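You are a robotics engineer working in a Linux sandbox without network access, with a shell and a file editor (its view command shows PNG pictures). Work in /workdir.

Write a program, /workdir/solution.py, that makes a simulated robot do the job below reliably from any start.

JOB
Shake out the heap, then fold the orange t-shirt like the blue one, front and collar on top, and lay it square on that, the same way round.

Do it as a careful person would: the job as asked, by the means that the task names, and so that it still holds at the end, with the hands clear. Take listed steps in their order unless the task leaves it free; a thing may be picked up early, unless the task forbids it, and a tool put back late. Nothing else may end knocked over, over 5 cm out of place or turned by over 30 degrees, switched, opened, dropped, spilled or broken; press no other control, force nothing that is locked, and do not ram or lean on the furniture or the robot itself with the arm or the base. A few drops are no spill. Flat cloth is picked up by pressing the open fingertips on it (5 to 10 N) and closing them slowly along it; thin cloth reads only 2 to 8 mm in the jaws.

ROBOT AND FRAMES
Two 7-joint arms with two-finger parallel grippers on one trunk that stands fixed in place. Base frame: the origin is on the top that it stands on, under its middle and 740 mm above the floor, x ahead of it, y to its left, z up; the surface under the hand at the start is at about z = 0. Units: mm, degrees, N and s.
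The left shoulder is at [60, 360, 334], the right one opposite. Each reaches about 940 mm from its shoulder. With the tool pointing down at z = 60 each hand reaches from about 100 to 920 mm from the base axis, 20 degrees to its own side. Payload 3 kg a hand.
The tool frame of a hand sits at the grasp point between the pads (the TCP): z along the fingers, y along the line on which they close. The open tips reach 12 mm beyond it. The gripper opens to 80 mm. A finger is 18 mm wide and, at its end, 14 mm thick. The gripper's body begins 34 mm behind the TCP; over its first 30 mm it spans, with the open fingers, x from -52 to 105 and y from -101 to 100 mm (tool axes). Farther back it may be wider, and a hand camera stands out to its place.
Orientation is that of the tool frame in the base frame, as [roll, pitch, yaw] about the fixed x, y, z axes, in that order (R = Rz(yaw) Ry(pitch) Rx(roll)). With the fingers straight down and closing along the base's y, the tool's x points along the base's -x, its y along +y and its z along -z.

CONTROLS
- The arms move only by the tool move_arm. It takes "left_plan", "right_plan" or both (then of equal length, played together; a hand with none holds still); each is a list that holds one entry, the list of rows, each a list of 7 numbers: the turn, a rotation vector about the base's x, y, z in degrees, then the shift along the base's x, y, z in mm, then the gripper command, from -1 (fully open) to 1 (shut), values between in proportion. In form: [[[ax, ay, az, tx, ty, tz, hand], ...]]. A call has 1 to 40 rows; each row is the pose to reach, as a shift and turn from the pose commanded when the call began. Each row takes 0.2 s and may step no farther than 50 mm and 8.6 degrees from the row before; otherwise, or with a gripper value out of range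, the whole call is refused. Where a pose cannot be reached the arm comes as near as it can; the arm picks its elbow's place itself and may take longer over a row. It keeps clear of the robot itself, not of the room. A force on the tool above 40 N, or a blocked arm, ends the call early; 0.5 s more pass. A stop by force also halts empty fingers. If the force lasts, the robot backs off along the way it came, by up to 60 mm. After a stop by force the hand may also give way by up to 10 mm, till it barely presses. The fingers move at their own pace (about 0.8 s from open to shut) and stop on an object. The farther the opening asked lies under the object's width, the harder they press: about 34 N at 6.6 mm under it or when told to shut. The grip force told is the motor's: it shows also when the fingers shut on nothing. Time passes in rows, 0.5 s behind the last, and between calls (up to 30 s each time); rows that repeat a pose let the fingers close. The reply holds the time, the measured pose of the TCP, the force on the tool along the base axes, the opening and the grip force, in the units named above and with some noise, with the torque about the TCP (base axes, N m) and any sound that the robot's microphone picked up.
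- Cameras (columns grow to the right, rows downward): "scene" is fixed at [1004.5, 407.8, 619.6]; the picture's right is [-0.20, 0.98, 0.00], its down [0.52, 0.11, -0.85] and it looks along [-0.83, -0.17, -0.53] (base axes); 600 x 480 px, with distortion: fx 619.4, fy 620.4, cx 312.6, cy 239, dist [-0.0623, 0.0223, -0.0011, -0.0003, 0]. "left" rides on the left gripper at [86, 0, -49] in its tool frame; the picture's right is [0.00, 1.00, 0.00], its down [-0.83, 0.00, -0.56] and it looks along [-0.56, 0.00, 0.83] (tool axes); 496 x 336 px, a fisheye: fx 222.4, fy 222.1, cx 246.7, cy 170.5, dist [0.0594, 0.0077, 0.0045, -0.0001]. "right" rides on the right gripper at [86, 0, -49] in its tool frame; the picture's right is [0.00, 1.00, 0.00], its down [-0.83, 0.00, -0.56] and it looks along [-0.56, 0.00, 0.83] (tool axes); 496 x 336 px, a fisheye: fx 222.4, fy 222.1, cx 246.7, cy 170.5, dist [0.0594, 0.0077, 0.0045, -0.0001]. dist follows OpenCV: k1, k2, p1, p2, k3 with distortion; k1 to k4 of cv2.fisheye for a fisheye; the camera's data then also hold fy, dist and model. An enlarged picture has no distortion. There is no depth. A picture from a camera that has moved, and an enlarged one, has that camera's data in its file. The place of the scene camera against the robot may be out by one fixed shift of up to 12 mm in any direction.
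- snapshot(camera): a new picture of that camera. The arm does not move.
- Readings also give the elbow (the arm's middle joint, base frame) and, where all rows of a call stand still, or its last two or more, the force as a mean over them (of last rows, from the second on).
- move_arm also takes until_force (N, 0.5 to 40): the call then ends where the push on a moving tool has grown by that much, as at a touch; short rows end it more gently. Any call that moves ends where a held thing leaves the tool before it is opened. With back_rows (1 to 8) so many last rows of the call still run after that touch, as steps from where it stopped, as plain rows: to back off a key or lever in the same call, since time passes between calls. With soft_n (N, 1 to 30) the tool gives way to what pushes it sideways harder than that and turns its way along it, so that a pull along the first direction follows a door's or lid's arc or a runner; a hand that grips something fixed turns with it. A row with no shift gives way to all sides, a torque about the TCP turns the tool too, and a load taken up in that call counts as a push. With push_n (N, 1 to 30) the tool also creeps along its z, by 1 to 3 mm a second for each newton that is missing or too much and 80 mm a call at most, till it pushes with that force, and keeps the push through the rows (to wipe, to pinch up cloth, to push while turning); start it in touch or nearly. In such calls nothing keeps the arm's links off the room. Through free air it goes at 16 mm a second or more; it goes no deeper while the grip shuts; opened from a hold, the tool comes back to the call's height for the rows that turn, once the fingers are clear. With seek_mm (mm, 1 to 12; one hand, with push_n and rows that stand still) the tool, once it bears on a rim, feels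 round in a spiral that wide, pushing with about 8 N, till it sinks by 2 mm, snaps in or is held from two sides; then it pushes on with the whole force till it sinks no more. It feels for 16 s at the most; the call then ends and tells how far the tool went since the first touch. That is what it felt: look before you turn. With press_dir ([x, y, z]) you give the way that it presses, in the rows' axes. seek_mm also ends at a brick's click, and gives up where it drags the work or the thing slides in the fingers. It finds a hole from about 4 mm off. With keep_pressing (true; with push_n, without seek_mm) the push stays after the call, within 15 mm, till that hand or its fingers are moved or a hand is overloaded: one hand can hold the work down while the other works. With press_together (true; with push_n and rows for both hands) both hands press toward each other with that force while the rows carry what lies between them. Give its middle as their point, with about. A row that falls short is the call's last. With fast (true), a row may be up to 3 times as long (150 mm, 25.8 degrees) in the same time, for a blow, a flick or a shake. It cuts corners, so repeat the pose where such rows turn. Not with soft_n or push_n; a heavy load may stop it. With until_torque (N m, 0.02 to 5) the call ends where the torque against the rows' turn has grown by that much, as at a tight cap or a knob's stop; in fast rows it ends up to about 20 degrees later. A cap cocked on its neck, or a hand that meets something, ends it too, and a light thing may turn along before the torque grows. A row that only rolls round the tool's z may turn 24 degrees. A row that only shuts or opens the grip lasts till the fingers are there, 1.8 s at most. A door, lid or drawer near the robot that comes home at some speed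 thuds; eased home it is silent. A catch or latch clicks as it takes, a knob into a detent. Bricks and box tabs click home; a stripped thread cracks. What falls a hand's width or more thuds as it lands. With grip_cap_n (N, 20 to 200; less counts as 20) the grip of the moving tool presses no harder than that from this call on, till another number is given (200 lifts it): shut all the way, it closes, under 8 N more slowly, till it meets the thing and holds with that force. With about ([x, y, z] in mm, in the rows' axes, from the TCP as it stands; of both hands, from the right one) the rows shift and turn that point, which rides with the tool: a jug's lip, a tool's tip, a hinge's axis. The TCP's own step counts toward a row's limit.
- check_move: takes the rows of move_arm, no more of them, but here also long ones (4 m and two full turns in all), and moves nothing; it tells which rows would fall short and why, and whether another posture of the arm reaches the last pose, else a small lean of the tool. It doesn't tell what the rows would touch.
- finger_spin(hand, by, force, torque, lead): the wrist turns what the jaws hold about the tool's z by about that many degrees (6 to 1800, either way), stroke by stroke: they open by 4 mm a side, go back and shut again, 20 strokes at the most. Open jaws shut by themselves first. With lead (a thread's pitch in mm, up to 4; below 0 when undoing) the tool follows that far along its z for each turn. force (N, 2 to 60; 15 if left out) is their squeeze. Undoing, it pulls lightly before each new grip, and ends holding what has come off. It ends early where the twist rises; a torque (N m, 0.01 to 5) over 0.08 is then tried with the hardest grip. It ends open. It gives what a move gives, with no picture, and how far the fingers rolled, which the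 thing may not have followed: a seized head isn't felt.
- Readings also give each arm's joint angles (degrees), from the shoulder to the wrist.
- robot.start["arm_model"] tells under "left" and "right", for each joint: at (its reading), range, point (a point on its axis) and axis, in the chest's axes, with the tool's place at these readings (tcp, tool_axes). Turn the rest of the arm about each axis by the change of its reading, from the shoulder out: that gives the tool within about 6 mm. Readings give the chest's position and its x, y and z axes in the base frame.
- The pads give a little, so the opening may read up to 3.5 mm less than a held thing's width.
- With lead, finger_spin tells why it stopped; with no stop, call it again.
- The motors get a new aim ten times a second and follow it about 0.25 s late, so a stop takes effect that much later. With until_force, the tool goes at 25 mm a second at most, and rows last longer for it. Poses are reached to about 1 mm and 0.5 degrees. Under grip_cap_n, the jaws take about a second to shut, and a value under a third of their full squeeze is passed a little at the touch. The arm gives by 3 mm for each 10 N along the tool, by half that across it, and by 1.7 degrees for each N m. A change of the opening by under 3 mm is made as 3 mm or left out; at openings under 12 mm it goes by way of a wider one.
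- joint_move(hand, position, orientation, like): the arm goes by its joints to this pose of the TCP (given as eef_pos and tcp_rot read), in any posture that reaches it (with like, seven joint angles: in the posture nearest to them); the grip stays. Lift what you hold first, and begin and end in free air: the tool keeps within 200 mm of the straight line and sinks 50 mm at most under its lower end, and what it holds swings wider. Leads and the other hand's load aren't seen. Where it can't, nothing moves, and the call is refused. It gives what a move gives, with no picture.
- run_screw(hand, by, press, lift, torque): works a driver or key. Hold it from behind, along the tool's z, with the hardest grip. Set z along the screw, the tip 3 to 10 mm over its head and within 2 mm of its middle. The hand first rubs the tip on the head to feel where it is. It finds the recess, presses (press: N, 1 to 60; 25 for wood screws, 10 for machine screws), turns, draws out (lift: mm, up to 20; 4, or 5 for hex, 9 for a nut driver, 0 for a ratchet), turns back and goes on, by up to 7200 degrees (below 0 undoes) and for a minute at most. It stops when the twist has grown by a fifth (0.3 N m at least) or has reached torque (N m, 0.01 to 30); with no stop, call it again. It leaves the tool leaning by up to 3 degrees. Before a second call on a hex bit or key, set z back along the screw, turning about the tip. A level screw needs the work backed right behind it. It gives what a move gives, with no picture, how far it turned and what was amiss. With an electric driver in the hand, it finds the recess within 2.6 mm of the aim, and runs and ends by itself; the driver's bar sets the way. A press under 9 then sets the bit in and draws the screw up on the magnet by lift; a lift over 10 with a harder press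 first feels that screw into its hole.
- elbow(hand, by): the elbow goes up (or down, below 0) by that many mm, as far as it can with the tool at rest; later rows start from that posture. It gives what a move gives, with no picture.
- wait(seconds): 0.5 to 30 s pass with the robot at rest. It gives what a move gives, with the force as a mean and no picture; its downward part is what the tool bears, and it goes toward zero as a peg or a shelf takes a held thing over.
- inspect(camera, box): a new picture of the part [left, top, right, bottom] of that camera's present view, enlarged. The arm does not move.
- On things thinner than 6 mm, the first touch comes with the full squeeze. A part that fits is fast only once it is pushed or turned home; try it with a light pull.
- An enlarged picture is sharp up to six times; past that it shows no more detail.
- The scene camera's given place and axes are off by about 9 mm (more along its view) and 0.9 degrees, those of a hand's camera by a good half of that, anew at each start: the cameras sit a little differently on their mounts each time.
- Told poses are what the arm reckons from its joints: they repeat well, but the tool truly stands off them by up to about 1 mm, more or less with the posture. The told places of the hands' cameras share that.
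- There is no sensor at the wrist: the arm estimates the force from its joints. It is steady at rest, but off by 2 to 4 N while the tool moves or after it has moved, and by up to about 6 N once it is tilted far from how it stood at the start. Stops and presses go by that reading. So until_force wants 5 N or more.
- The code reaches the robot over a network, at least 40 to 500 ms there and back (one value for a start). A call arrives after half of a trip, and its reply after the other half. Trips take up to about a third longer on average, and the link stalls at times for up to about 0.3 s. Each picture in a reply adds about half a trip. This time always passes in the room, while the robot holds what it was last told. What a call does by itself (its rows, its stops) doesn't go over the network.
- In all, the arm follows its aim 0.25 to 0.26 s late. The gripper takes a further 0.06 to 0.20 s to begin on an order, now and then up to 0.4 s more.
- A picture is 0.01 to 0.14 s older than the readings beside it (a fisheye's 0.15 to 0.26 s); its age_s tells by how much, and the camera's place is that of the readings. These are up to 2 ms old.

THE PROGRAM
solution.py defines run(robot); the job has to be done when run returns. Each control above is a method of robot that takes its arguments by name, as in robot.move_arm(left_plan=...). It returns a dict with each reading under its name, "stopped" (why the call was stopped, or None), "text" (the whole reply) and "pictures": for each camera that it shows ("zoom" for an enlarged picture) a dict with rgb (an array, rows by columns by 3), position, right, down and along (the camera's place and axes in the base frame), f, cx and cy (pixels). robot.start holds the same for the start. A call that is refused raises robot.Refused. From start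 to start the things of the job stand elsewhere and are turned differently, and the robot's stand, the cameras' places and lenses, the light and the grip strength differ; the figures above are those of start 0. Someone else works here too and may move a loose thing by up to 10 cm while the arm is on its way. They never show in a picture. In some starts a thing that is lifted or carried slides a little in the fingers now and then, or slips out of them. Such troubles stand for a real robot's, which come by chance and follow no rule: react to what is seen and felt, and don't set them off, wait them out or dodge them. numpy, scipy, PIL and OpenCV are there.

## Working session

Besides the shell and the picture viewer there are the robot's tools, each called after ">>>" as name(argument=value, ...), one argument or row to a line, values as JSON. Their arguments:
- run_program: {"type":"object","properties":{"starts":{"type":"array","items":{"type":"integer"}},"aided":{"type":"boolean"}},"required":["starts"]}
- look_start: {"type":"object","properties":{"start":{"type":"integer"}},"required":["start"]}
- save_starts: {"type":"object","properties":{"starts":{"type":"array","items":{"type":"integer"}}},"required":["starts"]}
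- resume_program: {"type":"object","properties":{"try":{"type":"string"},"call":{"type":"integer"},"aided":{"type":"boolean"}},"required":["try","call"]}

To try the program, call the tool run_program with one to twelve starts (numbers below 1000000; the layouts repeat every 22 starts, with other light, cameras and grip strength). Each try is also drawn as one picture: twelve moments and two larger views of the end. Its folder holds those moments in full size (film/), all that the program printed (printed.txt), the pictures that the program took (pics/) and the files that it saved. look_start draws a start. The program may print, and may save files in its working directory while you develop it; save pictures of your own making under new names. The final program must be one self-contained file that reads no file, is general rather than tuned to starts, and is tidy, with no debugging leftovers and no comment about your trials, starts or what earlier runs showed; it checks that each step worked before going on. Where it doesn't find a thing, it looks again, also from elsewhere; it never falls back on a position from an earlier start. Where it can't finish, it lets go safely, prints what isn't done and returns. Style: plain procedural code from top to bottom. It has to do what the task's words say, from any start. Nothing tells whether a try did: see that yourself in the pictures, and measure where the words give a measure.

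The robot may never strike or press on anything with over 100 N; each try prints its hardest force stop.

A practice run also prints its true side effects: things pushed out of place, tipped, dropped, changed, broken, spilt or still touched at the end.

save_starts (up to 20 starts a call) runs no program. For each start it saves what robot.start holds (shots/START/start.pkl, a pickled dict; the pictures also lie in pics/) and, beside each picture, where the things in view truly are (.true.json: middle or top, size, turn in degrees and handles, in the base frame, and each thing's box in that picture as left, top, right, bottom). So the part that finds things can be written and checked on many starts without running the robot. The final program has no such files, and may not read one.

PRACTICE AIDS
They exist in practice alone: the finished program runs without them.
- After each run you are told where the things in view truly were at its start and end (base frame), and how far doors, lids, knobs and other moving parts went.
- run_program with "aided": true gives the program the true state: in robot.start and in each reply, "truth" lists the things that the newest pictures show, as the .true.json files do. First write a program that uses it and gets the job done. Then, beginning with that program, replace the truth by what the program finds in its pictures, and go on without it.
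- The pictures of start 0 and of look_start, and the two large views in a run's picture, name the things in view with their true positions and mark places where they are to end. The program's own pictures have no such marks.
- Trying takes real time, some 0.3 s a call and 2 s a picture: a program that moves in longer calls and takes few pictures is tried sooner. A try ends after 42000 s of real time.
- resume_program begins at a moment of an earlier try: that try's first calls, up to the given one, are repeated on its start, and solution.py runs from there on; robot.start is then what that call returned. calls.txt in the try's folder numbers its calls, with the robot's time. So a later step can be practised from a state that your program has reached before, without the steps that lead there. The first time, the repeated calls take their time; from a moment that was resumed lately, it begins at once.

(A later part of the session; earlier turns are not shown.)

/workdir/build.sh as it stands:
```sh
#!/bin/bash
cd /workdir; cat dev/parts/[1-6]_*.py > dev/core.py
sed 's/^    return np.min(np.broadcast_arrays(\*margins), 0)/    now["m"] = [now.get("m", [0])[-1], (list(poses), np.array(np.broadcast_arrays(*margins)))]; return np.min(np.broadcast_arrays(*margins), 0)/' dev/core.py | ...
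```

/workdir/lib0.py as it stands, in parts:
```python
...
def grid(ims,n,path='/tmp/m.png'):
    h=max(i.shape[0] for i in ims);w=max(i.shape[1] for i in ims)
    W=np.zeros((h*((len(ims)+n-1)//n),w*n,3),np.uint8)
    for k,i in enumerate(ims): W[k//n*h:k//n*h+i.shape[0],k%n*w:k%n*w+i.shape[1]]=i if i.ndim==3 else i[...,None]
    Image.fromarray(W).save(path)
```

View /tmp/m.png

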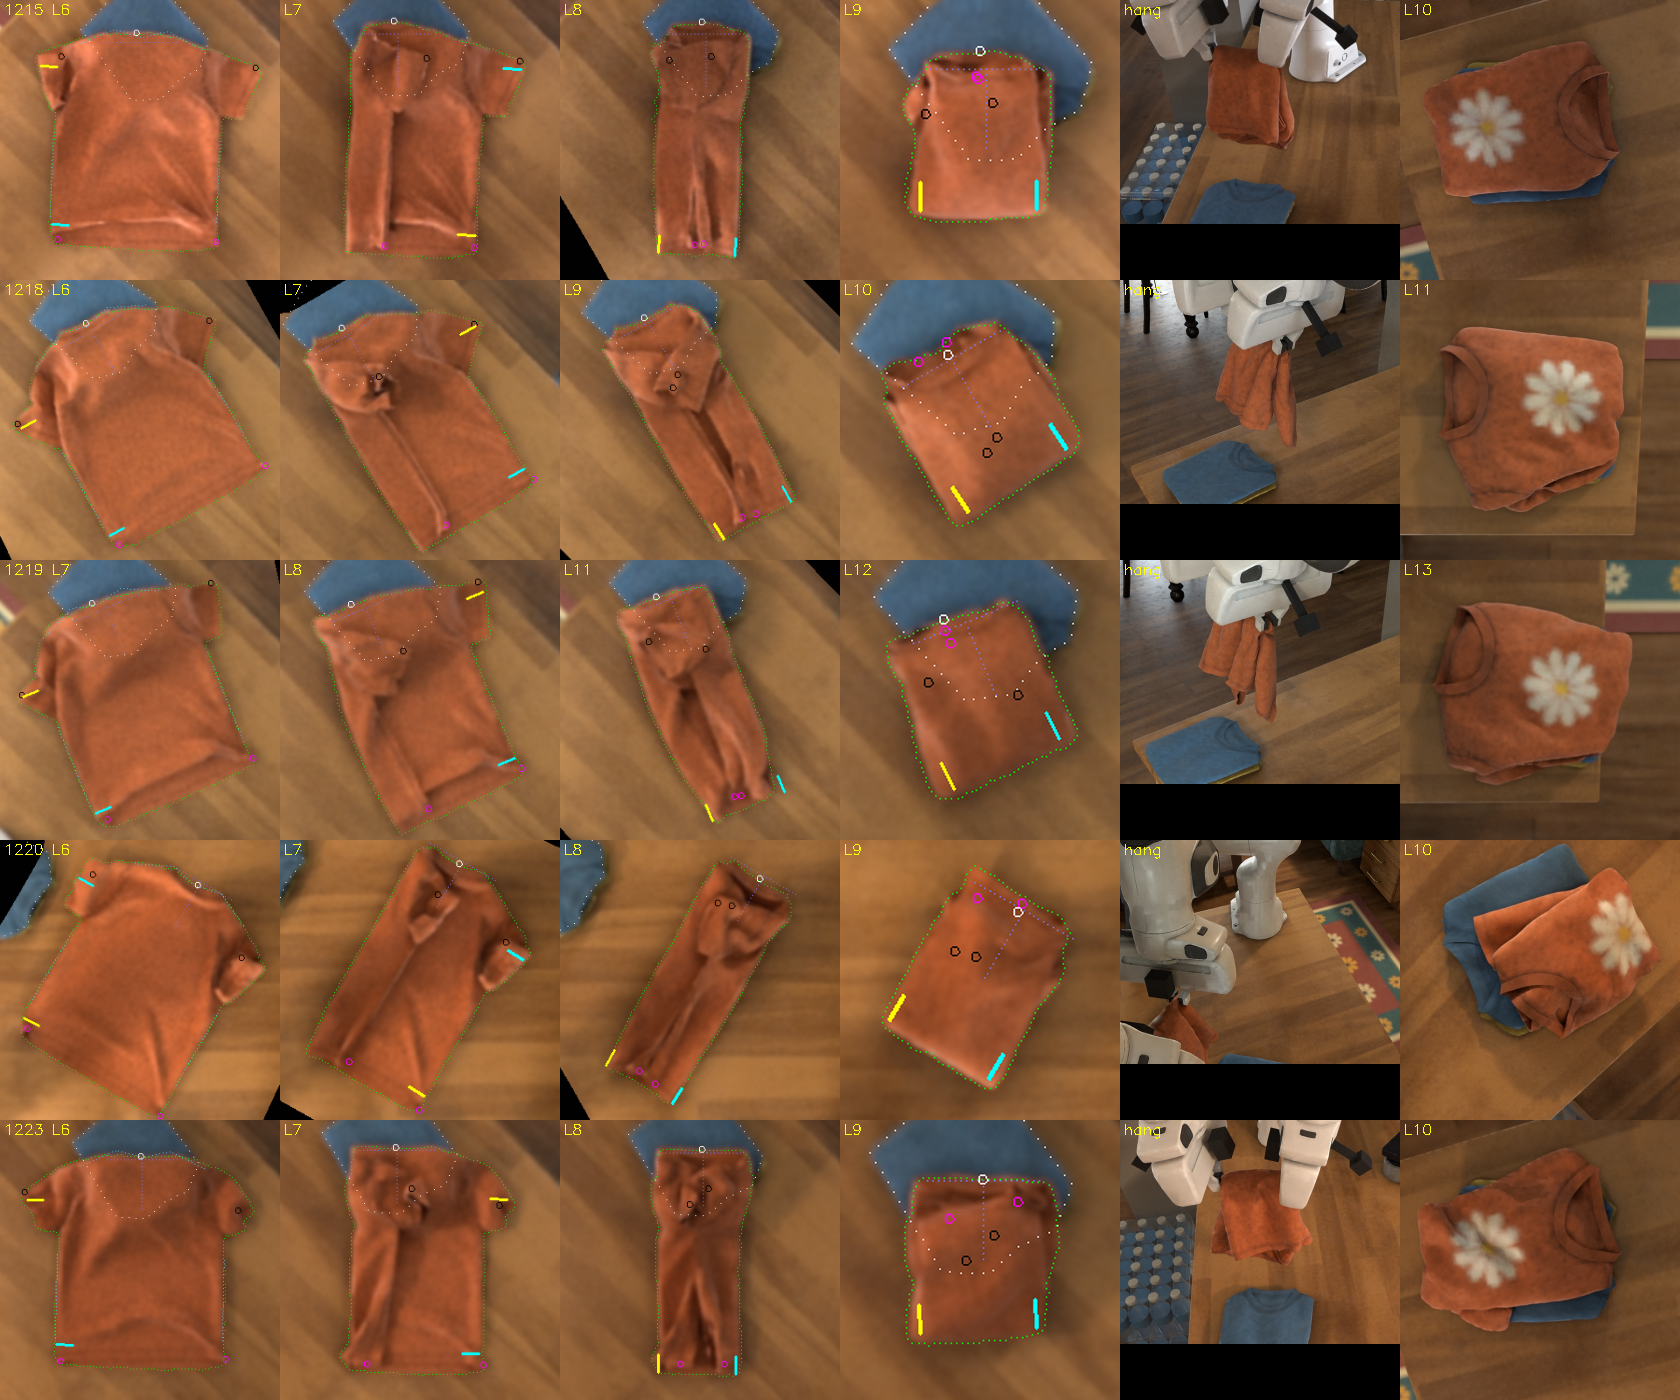

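```bash
cd /workdir && cat lib0.py; python3 - <<'E'
from lib0 import *
import glob
ims=[]
for s in (1212,1214,1215,1218,1219,1223):
    for k in ('hang','done'):
        f=sorted(glob.glob(f'runs/062_start{s}/x_*{k}.png'))[0]
        i=np.array(Image.open(f).convert('RGB')); h,w=i.shape[:2]; m=min(h,w); i=i[(h-m)//2:(h+m)//2,(w-m)//2:(w+m)//2]
        c=m//8; i=cv2.resize(i[c:-c,c:-c],(400,400),interpolation=cv2.INTER_CUBIC); ims.append(cv2.putText(i,f'{s} {k}',(3,14),0,.5,(255,255,0),1))
grid(ims,4)
E
for s in 1212 1214 1215 1218 1219 1220 1223; do echo == $s; grep -A8 "step=half" runs/062_start$s/log.txt | cut -c1-260; done
```

```text
import numpy as np, cv2, pickle, json
def project(p,P):
    P=np.asarray(P,float); d=P-np.asarray(p['position'])
    x=d@np.asarray(p['right']);y=d@np.asarray(p['down']);z=d@np.asarray(p['along'])
    m=p.get('model'); k=p.get('dist')
    if m=='fisheye':
        r=np.hypot(x,y)+1e-9; t=np.arctan2(r,z); td=t*(1+k[0]*t**2+k[1]*t**4+k[2]*t**6+k[3]*t**8)
        u=x/r*td; v=y/r*td; ok=t<1.25
    else:
        zz=np.maximum(z,1e-3);u=x/zz;v=y/zz; r2=u*u+v*v; ok=(z>1)&(r2<1.5)
        if k is not None:
            s=1+k[0]*r2+k[1]*r2**2+k[4]*r2**3
            u,v=u*s+2*k[2]*u*v+k[3]*(r2+2*u*u), v*s+k[2]*(r2+2*v*v)+2*k[3]*u*v
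    return p['cx']+p['f']*u, p['cy']+p.get('fy',p['f'])*v, ok
def topview(p,x0,x1,y0,y1,res=2,z=0):
    # rows: x from x1 down to x0; columns: y from y1 to y0
    X,Y=np.meshgrid(np.arange(x1,x0,-res),np.arange(y1,y0,-res),indexing='ij')
    u,v,ok=project(p,np.stack([X,Y,np.full_like(X,z)],-1))
    u=np.where(ok,u,-10);v=np.where(ok,v,-10)
    return cv2.remap(np.ascontiguousarray(p['rgb']),u.astype('f4'),v.astype('f4'),cv2.INTER_LINEAR)
from PIL import Image
def load(path):
    p=json.load(open(path.replace('.png','.json'))); p['rgb']=np.array(Image.open(path).convert('RGB')); return p
def grid(ims,n,path='/tmp/m.png'):
    h=max(i.shape[0] for i in ims);w=max(i.shape[1] for i in ims)
    W=np.zeros((h*((len(ims)+n-1)//n),w*n,3),np.uint8)
    for k,i in enumerate(ims): W[k//n*h:k//n*h+i.shape[0],k%n*w:k%n*w+i.shape[1]]=i if i.ndim==3 else i[...,None]
    Image.fromarray(W).save(path)
== 1212
L18 t=461 c=200 real=2891 step=half mid (478,124) area 29 print 119 whole True held []
   widths [[76, 77, 73, 72, 0, 0, 0, 0, 0, 0, 0], [78, 81, 84, 82, 0, 0, 0, 0, 0, 0, 0]] [[[28, -8, 2], [23, 18, -5], [-77, -51, 15], [-103, 5, 11], [0, 7, 2], [-84, -5, 16]]]
   pinch t=480 c=207 l[397, 150, 20, -57, 0, 1] op 7.0 r[464, 45, 19, 123, 5, -8] op 2.2 [z20.8 F6 STOP [z20.6 F7 [z20.4 F8 [z20.5 F5
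   hang [[[-16, 90, 102], [-18, -39, 110], [10, 39, 177], [1, 13, 172], [18, -28, 103], [-2, -1, 204]]]
   release t=492 c=213 l[672, -222, 67, -139, -8, 28] op 4.8 r[577, -304, 67, 41, -11, -10] op 2.2
   blue at (565,-216) [33.0]
L19 t=502 c=219 real=3134 step=folded mid (591,-221) area 28 print 4544 whole True held []
   folded NO size (191,183) fill 0.79 jut [11, 12, 4, 7] at (-27,-1)@-15 51
   true [[[88, 54, 51], [10, -60, 60], [5, 15, 68], [2, -8, 68], [38, -82, 43], [-35, -12, 56]]] [([[-140, -56, 53], [15, -103, 15], [88, 54, 51], [-91, 69, 47]], 85.0, 0.27)] [([565.0, -216.0, 30.0], 33.0)] (571,-202)@131
== 1214
L9 t=232 c=114 real=1361 step=half mid (547,73) area 28 print 0 whole True held []
   widths [[89, 90, 88, 84, 0, 0, 0, 0, 0, 0, 0], [94, 96, 79, 68, 0, 0, 0, 0, 0, 0, 0]] [[[-17, -23, 44], [-11, -2, 56], [-107, -26, 37], [-149, -53, 23], [-1, -11, 42], [-99, -1, 40]]]
   pinch t=250 c=121 l[489, 122, 19, -78, -2, 10] op 3.0 r[514, 0, 16, 102, 2, -10] op 3.5 [z19.8 F6 [z20.3 F3 [z17.5 F4 [z17.4 F1
   hang [[[1, 30, 160], [-44, -52, 137], [5, 29, 154], [1, 57, 295], [-33, 2, 96], [0, -3, 212]]]
   pile (636,101)@-141 [([639.0, 103.0, 30.0], 129.0), ([638.0, 96.0, 10.0], 127.0)]
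   release t=258 c=127 l[659, 202, 70, -51, -9, 12] op 2.8 r[739, 104, 70, 129, -5, -22] op 3.2
   blue at (639,103) [129.0]
L10 t=266 c=133 real=1677 step=folded mid (633,114) area 27 print 3438 whole True held []
   folded NO size (181,181) fill 0.83 jut [9, 4, 0, 14] at (-2,-11)@6 21
== 1215
L9 t=283 c=116 real=1526 step=half mid (435,7) area 26 print 0 whole True held []
   widths [[84, 70, 74, 75, 0, 0, 0, 0, 0, 0, 0], [74, 78, 75, 73, 0, 0, 0, 0, 0, 0, 0]] [[[-20, 7, 56], [-24, 3, 62], [-49, -13, 49], [-64, 59, 62], [6, 4, 44], [-94, 0, 46]]]
   pinch t=306 c=123 l[389, 69, 16, -89, 0, 6] op 4.1 r[390, -55, 18, 91, 0, -7] op 4.4 [z16.8 F3 [z16.1 F3 [z18.8 F5 [z19.0 F7
   hang [[[-24, 12, 142], [-26, -13, 148], [-2, 15, 143], [-19, -54, 153], [11, -3, 90], [-6, 1, 212]]]
   pile (526,-7)@-144 [([529.0, -8.0, 30.0], 127.0), ([528.0, -14.0, 10.0], 124.0)]
   release t=317 c=129 l[555, 92, 69, -54, -9, 12] op 3.9 r[629, -10, 69, 126, 9, -12] op 3.9
   blue at (529,-8) [127.0]
L10 t=326 c=135 real=1924 step=folded mid (544,-8) area 29 print 4631 whole True held []
   folded OK size (211,160) fill 0.87 jut [4, 8, 3, 12] at (-16,10)@5 24
== 1218
L10 t=269 c=124 real=1449 step=half mid (458,147) area 29 print 0 whole True held []
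   widths [[87, 84, 86, 85, 0, 0, 0, 0, 0, 0, 0], [83, 86, 84, 81, 0, 0, 0, 0, 0, 0, 0]] [[[7, -7, 43], [3, 29, 43], [-109, -4, 49], [-118, 13, 45], [-6, -3, 42], [-95, 0, 38]]]
   pinch t=298 c=134 l[384, 175, 18, -57, 0, 0] op 4.4 r[452, 70, 22, 123, 5, -8] op 2.6 [z20.9 F5 STOP [z19.8 F3 [z19.8 F4 STOP [z18.9 F8 [z23.2 F4 STOP [z22.0 F5
   hang [[[-32, 104, 120], [-24, -43, 129], [11, -1, 164], [-19, 35, 104], [37, -49, 85], [2, -1, 195]]]
   pile (552,174)@-130 [([555.0, 172.0, 30.0], 141.0), ([557.0, 163.0, 10.0], 138.0)]
   release t=306 c=140 l[554, 275, 68, -40, -12, 10] op 4.4 r[651, 195, 68, 140, 1, -19] op 2.6
   blue at (555,172) [141.0]
L11 t=316 c=146 real=1951 step=folded mid (548,168) area 37 print 4662 whole True held []
   folded NO size (210,211) fill 0.83 jut [6, 13, 5, 4] at (5,9)@-8 22
== 1219
L12 t=310 c=143 real=1684 step=half mid (416,122) area 28 print 0 whole True held []
   widths [[75, 79, 86, 87, 0, 0, 0, 0, 0, 0, 0], [80, 84, 83, 84, 0, 0, 0, 0, 0, 0, 0]] [[[-23, 5, 54], [-9, 6, 61], [-102, -41, 51], [-53, 43, 49], [3, 3, 46], [-94, -2, 39]]]
   pinch t=330 c=150 l[347, 161, 19, -64, 0, 0] op 7.7 r[401, 49, 20, 116, 4, -9] op 3.1 [z20.0 F4 STOP [z19.8 F5 [z20.7 F10 [z21.2 F6
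   hang [[[-36, 93, 126], [-9, -18, 151], [12, 39, 188], [-23, 17, 95], [17, -37, 90], [-2, 8, 207]]]
   pile (522,123)@-136 [([525.0, 122.0, 30.0], 134.0), ([526.0, 115.0, 10.0], 132.0)]
   release t=339 c=156 l[538, 225, 68, -46, -10, 11] op 7.5 r[625, 134, 68, 134, 10, -11] op 3.1
   blue at (525,122) [134.0]
L13 t=349 c=162 real=2012 step=folded mid (516,117) area 35 print 4825 whole True held []
   folded NO size (200,208) fill 0.84 jut [9, 18, 0, 8] at (8,2)@1 10
== 1220
L9 t=251 c=109 real=1296 step=half mid (488,-137) area 28 print 0 whole True held []
   widths [[71, 69, 69, 67, 0, 0, 0, 0, 0, 0, 0], [76, 73, 76, 79, 0, 0, 0, 0, 0, 0, 0]] [[[11, -2, 2], [-8, 41, 6], [-63, 12, 11], [-69, 35, 21], [0, -3, 2], [-89, -3, 17]]]
   pinch t=285 c=122 l[469, -56, 18, -121, 5, 9] op 7.1 r[406, -163, 14, 59, -1, -1] op 2.2 [z19.0 F7 [z20.1 F5 [z18.7 F8 [z18.4 F2 [z17.9 F7 [z16.3 F1 [z16.3 F1 [z15.5 F4
   hang [[[-19, 18, 119], [-22, -25, 132], [2, -14, 182], [-8, -32, 194], [11, 17, 128], [-5, -4, 226]]]
   release t=294 c=128 l[557, 281, 65, -28, -13, 7] op 6.5 r[668, 221, 65, 152, -7, -26] op 2.2
   pile (538,199)@-107 [([539.0, 197.0, 30.0], 163.0)]
   blue at (539,197) [163.0]
L10 t=304 c=134 real=1869 step=folded mid (581,218) area 25 print 1594 whole True held []
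   folded NO size (180,166) fill 0.82 jut [5, 8, 4, 20] at (-36,34)@1 37
== 1223
L9 t=244 c=115 real=1398 step=half mid (486,34) area 26 print 0 whole True held []
   widths [[82, 81, 73, 77, 0, 0, 0, 0, 0, 0, 0], [84, 80, 73, 71, 0, 0, 0, 0, 0, 0, 0]] [[[-27, -40, 71], [-46, 33, 64], [-64, -15, 55], [-92, 14, 55], [-3, -1, 47], [-96, -3, 47]]]
   pinch t=261 c=122 l[436, 97, 16, -87, 0, 9] op 3.5 r[443, -28, 17, 93, 1, -10] op 4.0 [z16.9 F4 [z15.5 F3 [z18.2 F0 [z17.8 F1
   hang [[[-48, 34, 171], [-38, -58, 198], [-8, 24, 175], [-32, -22, 166], [-3, 29, 106], [-12, 2, 228]]]
   release t=270 c=128 l[609, 137, 68, -58, -8, 13] op 3.5 r[676, 30, 68, 122, 8, -13] op 3.8
L10 t=278 c=134 real=1750 step=folded mid (597,44) area 32 print 3919 whole True held []
   folded NO size (240,162) fill 0.82 jut [10, 5, 23, 9] at (-28,4)@19 61
   true [[[11, 38, 47], [-37, -55, 43], [21, 32, 48], [35, -25, 42], [81, 39, 42], [-42, 6, 54]]] [([[-129, 52, 61], [-89, -80, 44], [84, -44, 44], [40, 111, 44]], 81.0, 0.28)] [([575.0, 40.0, 30.0], 124.0)] (572,39)@-148
time limit
```

View /tmp/m.png

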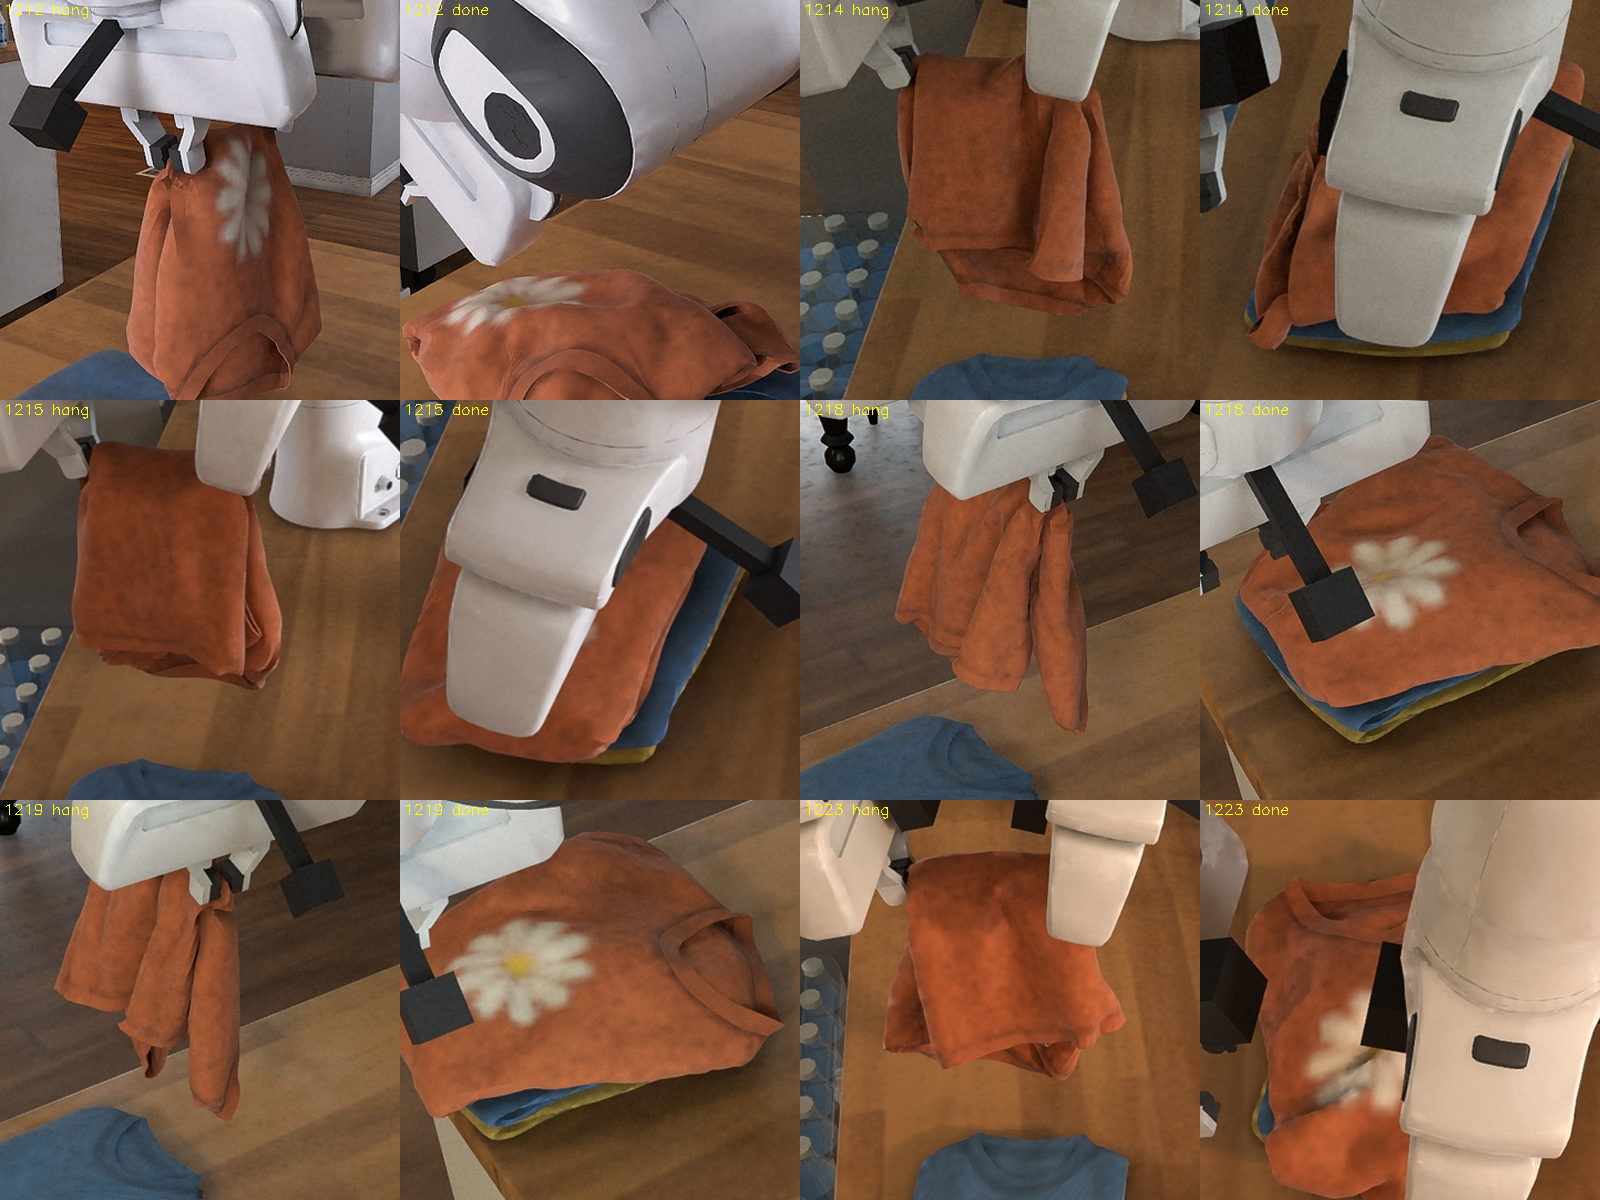

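```bash
cd /workdir && python3 - <<'E'
from lib0 import *
import glob
ims=[]
for s in (1212,1214,1215,1218,1220,1223):
    f=sorted(glob.glob(f'runs/062_start{s}/z_*.png'))[0]
    i=np.array(Image.open(f).convert('RGB')); i=cv2.resize(i,(440,440),interpolation=cv2.INTER_CUBIC); ims.append(cv2.putText(i,f'{s}',(3,14),0,.5,(255,255,0),1))
grid(ims,3)
E
for t in 059 060; do for d in runs/${t}_*; do grep -B1 -A6 "^   hang" $d/log.txt | grep -E "pinch|hang|folded [ON]" | sed -E 's/ t=[0-9]+ c=[0-9]+//' | cut -c1-170 | sed "s/^/${d#*start}/"; done; done
```

```text
1166   pinch l[573, 60, 63, -119, 5, 9] op 3.8 r[513, -49, 62, 61, -5, -9] op 2.9 [z64.2 F5 STOP [z63.3 F5 [z63.6 F4 STOP [z63.2 F7
1166   hang [[[-19, 83, 53], [-16, -67, 85], [-5, -32, 105], [-8, 36, 50], [24, -7, 19], [3, 0, 141]]]
1166   folded NO size (187,212) fill 0.85 jut [9, 8, 2, 4] at (46,2)@-6 56
1167   pinch l[371, -3, 25, -60, -5, 9] op 3.5 r[433, -111, 25, 120, 4, -6] op 3.2 [z26.1 F5 STOP [z25.3 F6 [z26.3 F6 STOP [z25.0 F6
1167   hang [[[-57, -6, 135], [-49, -26, 49], [9, -12, 78], [-14, 40, 9], [32, -35, 2], [2, 0, 114]]]
1167   folded NO size (204,223) fill 0.83 jut [8, 17, 4, 12] at (105,-504)@0 504
1167   pinch r[406, -107, 20, 58, 0, 0] op 4.6 [z21.6 F3 STOP [z21.4 F6
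1168   pinch l[535, -45, 21, -119, 5, 9] op 4.2 r[466, -150, 21, 61, -5, -8] op 9.4 [z22.6 F3 STOP [z21.9 F7 [z20.9 F3 STOP [z20.6 F2 STOP
1168   hang [[[-38, 67, 2], [-28, -99, 1], [12, 5, 58], [-9, 18, 31], [32, -23, 12], [-1, -8, 100]]]
1168   folded NO size (193,217) fill 0.82 jut [10, 13, 2, 12] at (285,-436)@42 521
1168   pinch r[486, 6, 16, 85, 0, 0] op 6.3 [z16.9 F3 [z17.1 F2
1170   pinch l[371, 104, 20, -75, 0, 2] op 3.1 r[402, -17, 21, 105, 3, -10] op 3.6 [z21.2 F6 STOP [z21.3 F10 [z22.1 F6 STOP [z22.0 F6
1170   hang [[[-14, 72, 50], [-38, -60, 60], [4, -6, 85], [4, 5, 110], [12, 10, 46], [2, 1, 148]]]
1170   folded NO size (175,210) fill 0.89 jut [4, 4, 2, 5] at (42,4)@0 42
1173   pinch l[453, 50, 62, -119, 5, 9] op 4.3 r[393, -58, 62, 61, -4, -7] op 2.9 [z63.3 F2 STOP [z62.7 F5 [z63.6 F7 STOP [z63.3 F7
1173   hang [[[-64, 87, 79], [-41, -69, 88], [-16, -20, 83], [-27, 98, 86], [-4, -12, 22], [-2, 1, 146]]]
1173   folded NO size (194,239) fill 0.83 jut [9, 14, 7, 4] at (35,11)@-2 38
1175   pinch l[354, 182, 17, -50, 0, 0] op 3.2 r[434, 86, 63, 130, 6, -8] op 7.4 [z18.5 F10 [z19.2 F4 [z64.0 F3 STOP [z63.5 F7
1175   hang [[[-5, 9, 114], [-17, -46, 94], [3, -24, 121], [18, -12, 103], [14, 2, 42], [3, 0, 163]]]
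1175   folded NO size (181,202) fill 0.89 jut [7, 4, 2, 7] at (25,-1)@7 36
1178   pinch l[439, 122, 64, -105, 2, 7] op 3.5 r[407, 2, 60, 75, -3, -10] op 4.7 [z65.2 F4 STOP [z64.5 F8 [z61.1 F2 STOP [z61.1 F5
1178   hang [[[-19, 63, 123], [-41, -69, 89], [-4, -78, 9], [-2, -9, 80], [15, -4, 4], [4, -20, 136]]]
1178   folded NO size (206,223) fill 0.8 jut [12, 4, 3, 31] at (52,-33)@6 61
1180   pinch l[508, 42, 63, -110, 3, 9] op 4.4 r[465, -74, 63, 70, -3, -9] op 4.1 [z64.3 F4 STOP [z64.1 F8 [z64.0 F3 STOP [z63.0 F6
1180   hang [[[-13, 74, 73], [-16, -62, 105], [1, -21, 73], [-18, 42, 46], [20, 17, 16], [5, 2, 142]]]
1183   pinch l[547, -18, 20, -75, -3, 10] op 4.7 r[580, -138, 21, 105, 3, -10] op 3.9 [z20.9 F9 [z21.6 F4 [z21.8 F11 [z23.1 F4
1183   hang [[[-42, 63, 2], [-6, -39, 2], [14, 20, 90], [-7, -8, 67], [20, 8, 20], [-1, 4, 108]]]
1183   folded NO size (186,190) fill 0.84 jut [9, 8, 10, 6] at (283,-440)@47 535
1183   pinch r[506, -16, 19, 93, 0, 0] op 7.0 [z20.5 F11 [z21.9 F7
1188   pinch l[545, 80, 61, -116, 4, 9] op 7.9 r[491, -32, 62, 64, -4, -9] op 4.2 [z61.8 F4 STOP [z61.6 F6 [z63.1 F6 STOP [z62.4 F4
1188   hang [[[-16, 72, 149], [-12, -43, 156], [9, 1, 178], [-11, 20, 169], [34, -8, 84], [2, 5, 216]]]
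1188   folded NO size (222,196) fill 0.88 jut [7, 7, 4, 2] at (-3,6)@-2 9
1190   pinch l[537, -2, 19, -62, -5, 9] op 4.4 r[596, -111, 20, 118, 5, -9] op 2.7 [z20.4 F7 [z21.6 F4 [z20.8 F9 [z21.0 F4
1190   hang [[[-13, 67, 60], [-24, -62, 64], [10, 6, 133], [-13, -37, 95], [37, -11, 48], [2, -1, 153]]]
1190   folded NO size (199,192) fill 0.85 jut [5, 18, 2, 5] at (205,-440)@46 534
1190   pinch r[548, -46, 17, 89, 0, 0] op 4.4 [z18.6 F7 [z19.2 F4
1191   pinch l[246, 64, 19, -103, 0, 0] op 3.9 r[218, -60, 17, 77, 0, 0] op 2.6 [z20.4 F4 STOP [z20.4 F7 [z18.4 F8 [z19.0 F6
1191   hang [[[28, 44, 320], [-28, -29, 313], [-4, 0, 138], [-96, 24, 107], [1, -50, 31], [-5, -2, 200]]]
1191   folded NO size (271,188) fill 0.84 jut [4, 2, 13, 25] at (10,2)@176 205
1192   pinch l[360, 78, 20, -79, -1, 3] op 4.3 r[384, -44, 19, 101, 1, -8] op 4.8 [z21.0 F4 STOP [z20.3 F5 [z20.0 F7 [z20.7 F4
1192   hang [[[-25, 32, 113], [-32, -72, 127], [7, 37, 167], [3, -25, 161], [32, 15, 104], [1, 3, 211]]]
1192   folded NO size (199,191) fill 0.81 jut [9, 8, 5, 21] at (-19,0)@10 34
1193   pinch l[379, 53, 18, -87, 0, 7] op 6.3 r[385, -70, 18, 93, 0, -6] op 4.2 [z18.9 F7 [z19.9 F4 [z19.1 F8 [z19.2 F5
1193   hang [[[-32, 4, 144], [-40, -43, 150], [18, 16, 207], [-23, -25, 147], [20, -13, 95], [-4, -3, 215]]]
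1193   folded OK size (213,169) fill 0.87 jut [6, 13, 2, 4] at (-5,0)@-5 12
1195   pinch l[456, 62, 61, -122, 5, 8] op 3.5 r[391, -43, 62, 58, -4, -7] op 3.5 [z62.0 F6 STOP [z61.9 F9 [z62.8 F2 STOP [z62.3 F5
1195   hang [[[-31, 67, 153], [-47, -68, 160], [-20, -46, 121], [-36, 23, 107], [18, -5, 74], [2, -3, 201]]]
1195   folded NO size (223,216) fill 0.85 jut [10, 11, 1, 12] at (8,-5)@-4 15
1196   pinch l[304, 147, 20, -60, 0, 0] op 4.8 r[366, 40, 17, 120, 5, -9] op 3.4 [z21.5 F5 STOP [z21.2 F4 [z18.0 F3 [z17.6 F2
1196   hang [[[-7, 63, 188], [-31, -69, 168], [-20, -12, 159], [-48, 9, 149], [43, -13, 89], [-1, -4, 222]]]
1196   folded NO size (243,194) fill 0.82 jut [11, 22, 12, 2] at (-9,-2)@-6 18
1197   pinch l[443, 80, 63, -113, 4, 9] op 4.0 r[395, -34, 62, 67, -4, -9] op 4.0 [z64.2 F5 STOP [z63.9 F8 [z63.0 F4 STOP [z62.5 F6
1197   hang [[[-17, 49, 160], [-25, -53, 156], [-22, -62, 109], [-14, 27, 134], [15, -7, 70], [2, -8, 203]]]
1197   folded NO size (228,219) fill 0.85 jut [14, 9, 2, 16] at (6,-5)@-3 11
1199   pinch l[351, 62, 19, -85, 0, 3] op 3.7 r[361, -62, 19, 95, 0, -4] op 3.9 [z20.3 F5 STOP [z20.2 F7 [z20.5 F8 [z21.3 F2
1199   hang [[[-23, 48, 111], [-38, -47, 109], [8, 45, 156], [-4, -42, 163], [37, 9, 100], [2, 0, 200]]]
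1199   folded NO size (201,194) fill 0.82 jut [7, 10, 1, 15] at (-0,-0)@3 6
1200   pinch l[426, 96, 64, -113, 3, 7] op 4.8 r[378, -19, 62, 67, -4, -9] op 2.7 [z65.1 F4 STOP [z64.0 F6 [z63.6 F5 STOP [z63.2 F5
1200   hang [[[-41, 88, 149], [-25, -88, 158], [1, -14, 145], [-16, 74, 107], [28, -49, 73], [3, -9, 202]]]
1200   folded NO size (231,231) fill 0.83 jut [13, 4, 23, 12] at (2,-8)@11 27
1202   pinch l[520, 33, 62, -123, 5, 8] op 3.9 r[452, -72, 63, 57, -5, -8] op 2.7 [z63.1 F3 STOP [z62.3 F7 [z64.0 F3 STOP [z62.9 F6
1202   hang [[[-42, 90, 117], [-28, -61, 144], [0, -19, 138], [1, 49, 101], [22, -12, 68], [3, 4, 192]]]
1202   folded NO size (218,231) fill 0.84 jut [10, 18, 3, 2] at (8,17)@-7 29
1205   pinch l[524, -6, 20, -63, -5, 9] op 3.9 r[581, -116, 19, 117, 5, -9] op 4.8 [z21.6 F4 STOP [z20.9 F6 [z19.9 F8 [z21.2 F6
1205   hang [[[-25, 25, 76], [-22, -78, 84], [26, 19, 118], [9, -43, 126], [32, 39, 69], [6, 1, 169]]]
1205   folded NO size (207,202) fill 0.81 jut [8, 1, 10, 26] at (222,-479)@60 603
1205   pinch r[581, -11, 19, 107, 0, 0] op 4.8 [z20.4 F11 [z21.7 F5
```

View /tmp/m.png

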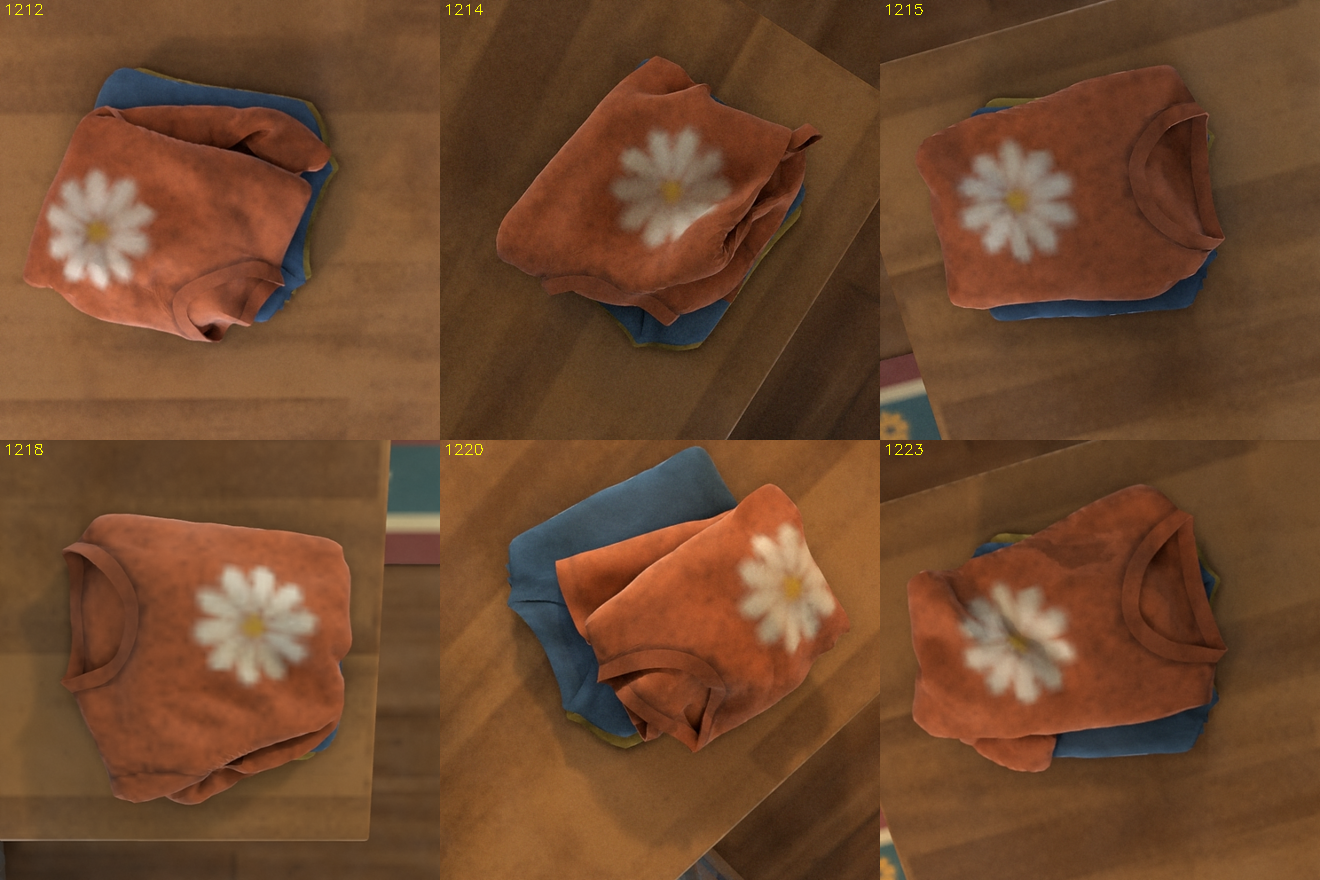

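```bash
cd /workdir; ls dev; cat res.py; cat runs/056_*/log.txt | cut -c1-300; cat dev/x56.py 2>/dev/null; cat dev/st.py
```

```text
base.py
c5.py
c6.py
cal.py
cal2.py
cheat.py
core.py
core_v1.py
dry.py
dryf.py
e1.py
e10.py
e11.py
e12.py
e13.py
e2.py
e3.py
e4.py
e5.py
e6.py
e7.py
e8.py
e9.py
ed.py
f1.py
f2.py
flib.py
g1.py
g2.py
g3.py
g4.py
hooks.py
hooks_v1.py
kin.py
mock.py
mock2.py
mock3.py
once.py
parts
parts_f1
parts_f2
parts_g1
parts_h
parts_s2
parts_s3
parts_s4
parts_s5
parts_v1
parts_v2
pile.py
scenes.pkl
scenes_all.pkl
st.py
t1.py
t10.py
t11.py
t13.py
t14.py
t15.py
t16.py
t17.py
t2.py
t20.py
t21.py
t22.py
t23.py
t24.py
t25.py
t26.py
t3.py
t30.py
t31.py
t32.py
t33.py
t34.py
t4.py
t40.py
t5.py
t6.py
t7.py
t8.py
t9.py
tab.py
tab2.py
var.py
x1.py
x35.py
x36.py
x37.py
x41.py
x41r.py
x42.py
x42r.py
x46.py
x55.py
x58.py
x61.py
xf.py
xg.py
xh.py
xlib.py
# res.py try:start:L ... [-- extra.py] : builds solution.py that resumes at those looks; prints the call numbers
import sys,pickle,re,subprocess,numpy as np,json,glob
args=sys.argv[1:]; extra=args[args.index('--')+1:] if '--' in args else []; args=args[:args.index('--')] if extra else args
S={}
for a in args:
    t,st,L=a.split(':'); d=f'runs/{t}_start{st}'; s=pickle.load(open(f'{d}/s_{int(L):02d}.pkl','rb'))
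    l=[l for l in open(d+'/log.txt') if l.startswith(f'L{L} ')][0]; c=int(re.search(r'c=(\d+)',l)[1])-1
    calls={int(x.split()[0]):x.split() for x in open(d+'/calls.txt')}; off=s.get('call0',0); c+=off
    assert calls[c][3]=='wait',calls[c]
    cam=json.load(open(sorted(glob.glob(f'runs/*_start{st}/pics/000_scene.json')+glob.glob(f'shots/{int(st)%22}/pics/*scene.json'))[0]))
    S[float(calls[c][1])]={'scene':s['scene'],'last':s['last'],'call':c,'cam':{k:cam[k] for k in('position','right','down','along','f','cx','cy')}}
    print(f'{t}_start{st} call {c}')
open('/tmp/res_snip.py','w').write(f'''
_S = pickle.loads({pickle.dumps(S)!r})
def run(robot):
    s = _S[min(_S, key=lambda t: abs(t - robot.start["time"]))]
    robot = _Spy(robot); _V.update(call0=s["call"], last=s["last"], scenecam=s["cam"], film=True, tag="resumed")
    scene.update(s["scene"]); now.update(robot=robot, reply=robot.start, dice=np.random.default_rng(0)); take_bearings(HANDS)
    try:
        experiment()
    except Exception: say(traceback.format_exc()[-900:])
    say("end", _t(), f"real={{time.time()-_T0:.0f}}")
def experiment():
    while not advance(): pass
def again(z=540):
    """the look at which the try was resumed"""
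    h = min(HANDS, key=lambda h: abs(flat(now[h]) - scene["shirt"]))
    picture = corrected(snap([h])[0]); follow_pile([picture])
    sh = find_shirt(from_above(picture, height(scene["shirt"]) + 18 if scene["lay"][0] == "folded" else height(GRID) + 4))
    _after_look(sh, scene["shirt"])
    return sh
''')
subprocess.run(['./build.sh','/tmp/res_snip.py']+extra)
   pile (580,295)@-96 [([584.0, 299.0, 30.0], 175.0), ([589.0, 294.0, 10.0], 172.0)]
   blue at (584,299) [175.0]
L1 t=232 c=2 real=2 step=resumed mid (612,-46) area 34 print 0 whole True held []
turn over 199.0 137.5145446852805 [22. 21. 60. 71. 64. 54.]
Traceback (most recent call last):
  File "solution.py", line 1472, in run
    experiment()
    ~~~~~~~~~~^^
  File "solution.py", line 1615, in experiment
    flip_two(sh, frame, (380 - 30j, heading(-150)), 0, 44, 55, film=True)
    ~~~~~~~~^^^^^^^^^^^^^^^^^^^^^^^^^^^^^^^^^^^^^^^^^^^^^^^^^^^^^^^^^^^^^
  File "solution.py", line 1600, in flip_two
    pinch(grips, bite, inward, 3)
    ~~~~~^^^^^^^^^^^^^^^^^^^^^^^^
  File "solution.py", line 1312, in g
    r = f(*a, **k)
  File "solution.py", line 729, in pinch
    check_hold(grips)
    ~~~~~~~~~~^^^^^^^
  File "solution.py", line 706, in check_hold
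    raise RuntimeError(f"the {h} hand holds no cloth")
RuntimeError: the right hand holds no cloth

end t=262 c=16 real=232
# helpers to replay perception on saved looks
import pickle,sys,glob,re,numpy as np,cv2
src=open('/workdir/dev/core.py').read().replace("    return np.min(np.broadcast_arrays(*margins), 0)","    now['m']=(list(poses),np.array(np.broadcast_arrays(*margins))); return np.min(np.broadcast_arrays(*margins), 0)")
exec(src)
def why(j=None):
    hs,m=now['m']; m=m.reshape(len(m),-1) if j is None else m[:,j].reshape(len(m),-1); i,k=np.unravel_index(m.argmin(),m.shape)
    return (["arms"]+[h+x for h in hs for x in ("near","far","twist","wristpole","trunk","pile")])[i]+f"@{k} {m.min():.0f}"
def load(T,s,n):
    d=pickle.load(open(f'/workdir/runs/{T}_start{s}/s_{n:02d}.pkl','rb')); scene.clear(); scene.update(d['scene']); d['pic'].setdefault('shut',False); now.update(d.get('now') or {h:PARK[h] for h in HANDS})
    d['shirt']=find_shirt(from_above(d['pic'],height(GRID)+4))
    t=[t for t in d['truth'] or [] if 'orange' in t['name'] and 'own_corners' in t]
    d['P']=flat(np.array(t[0]['own_corners']+[t[0]['neck']])) if t else None
    return d
def looks(Ts,steps):
    for T in Ts:
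        for f in sorted(glob.glob(f'/workdir/runs/{T}_start*/log.txt')):
            s=f.split('start')[-1].split('/')[0]
            for m in re.finditer(r'^L(\d+) .*step=(\w+)(.*)',open(f).read(),re.M):
                if m[2] in steps: yield T,s,int(m[1]),m[2],m[3]
```

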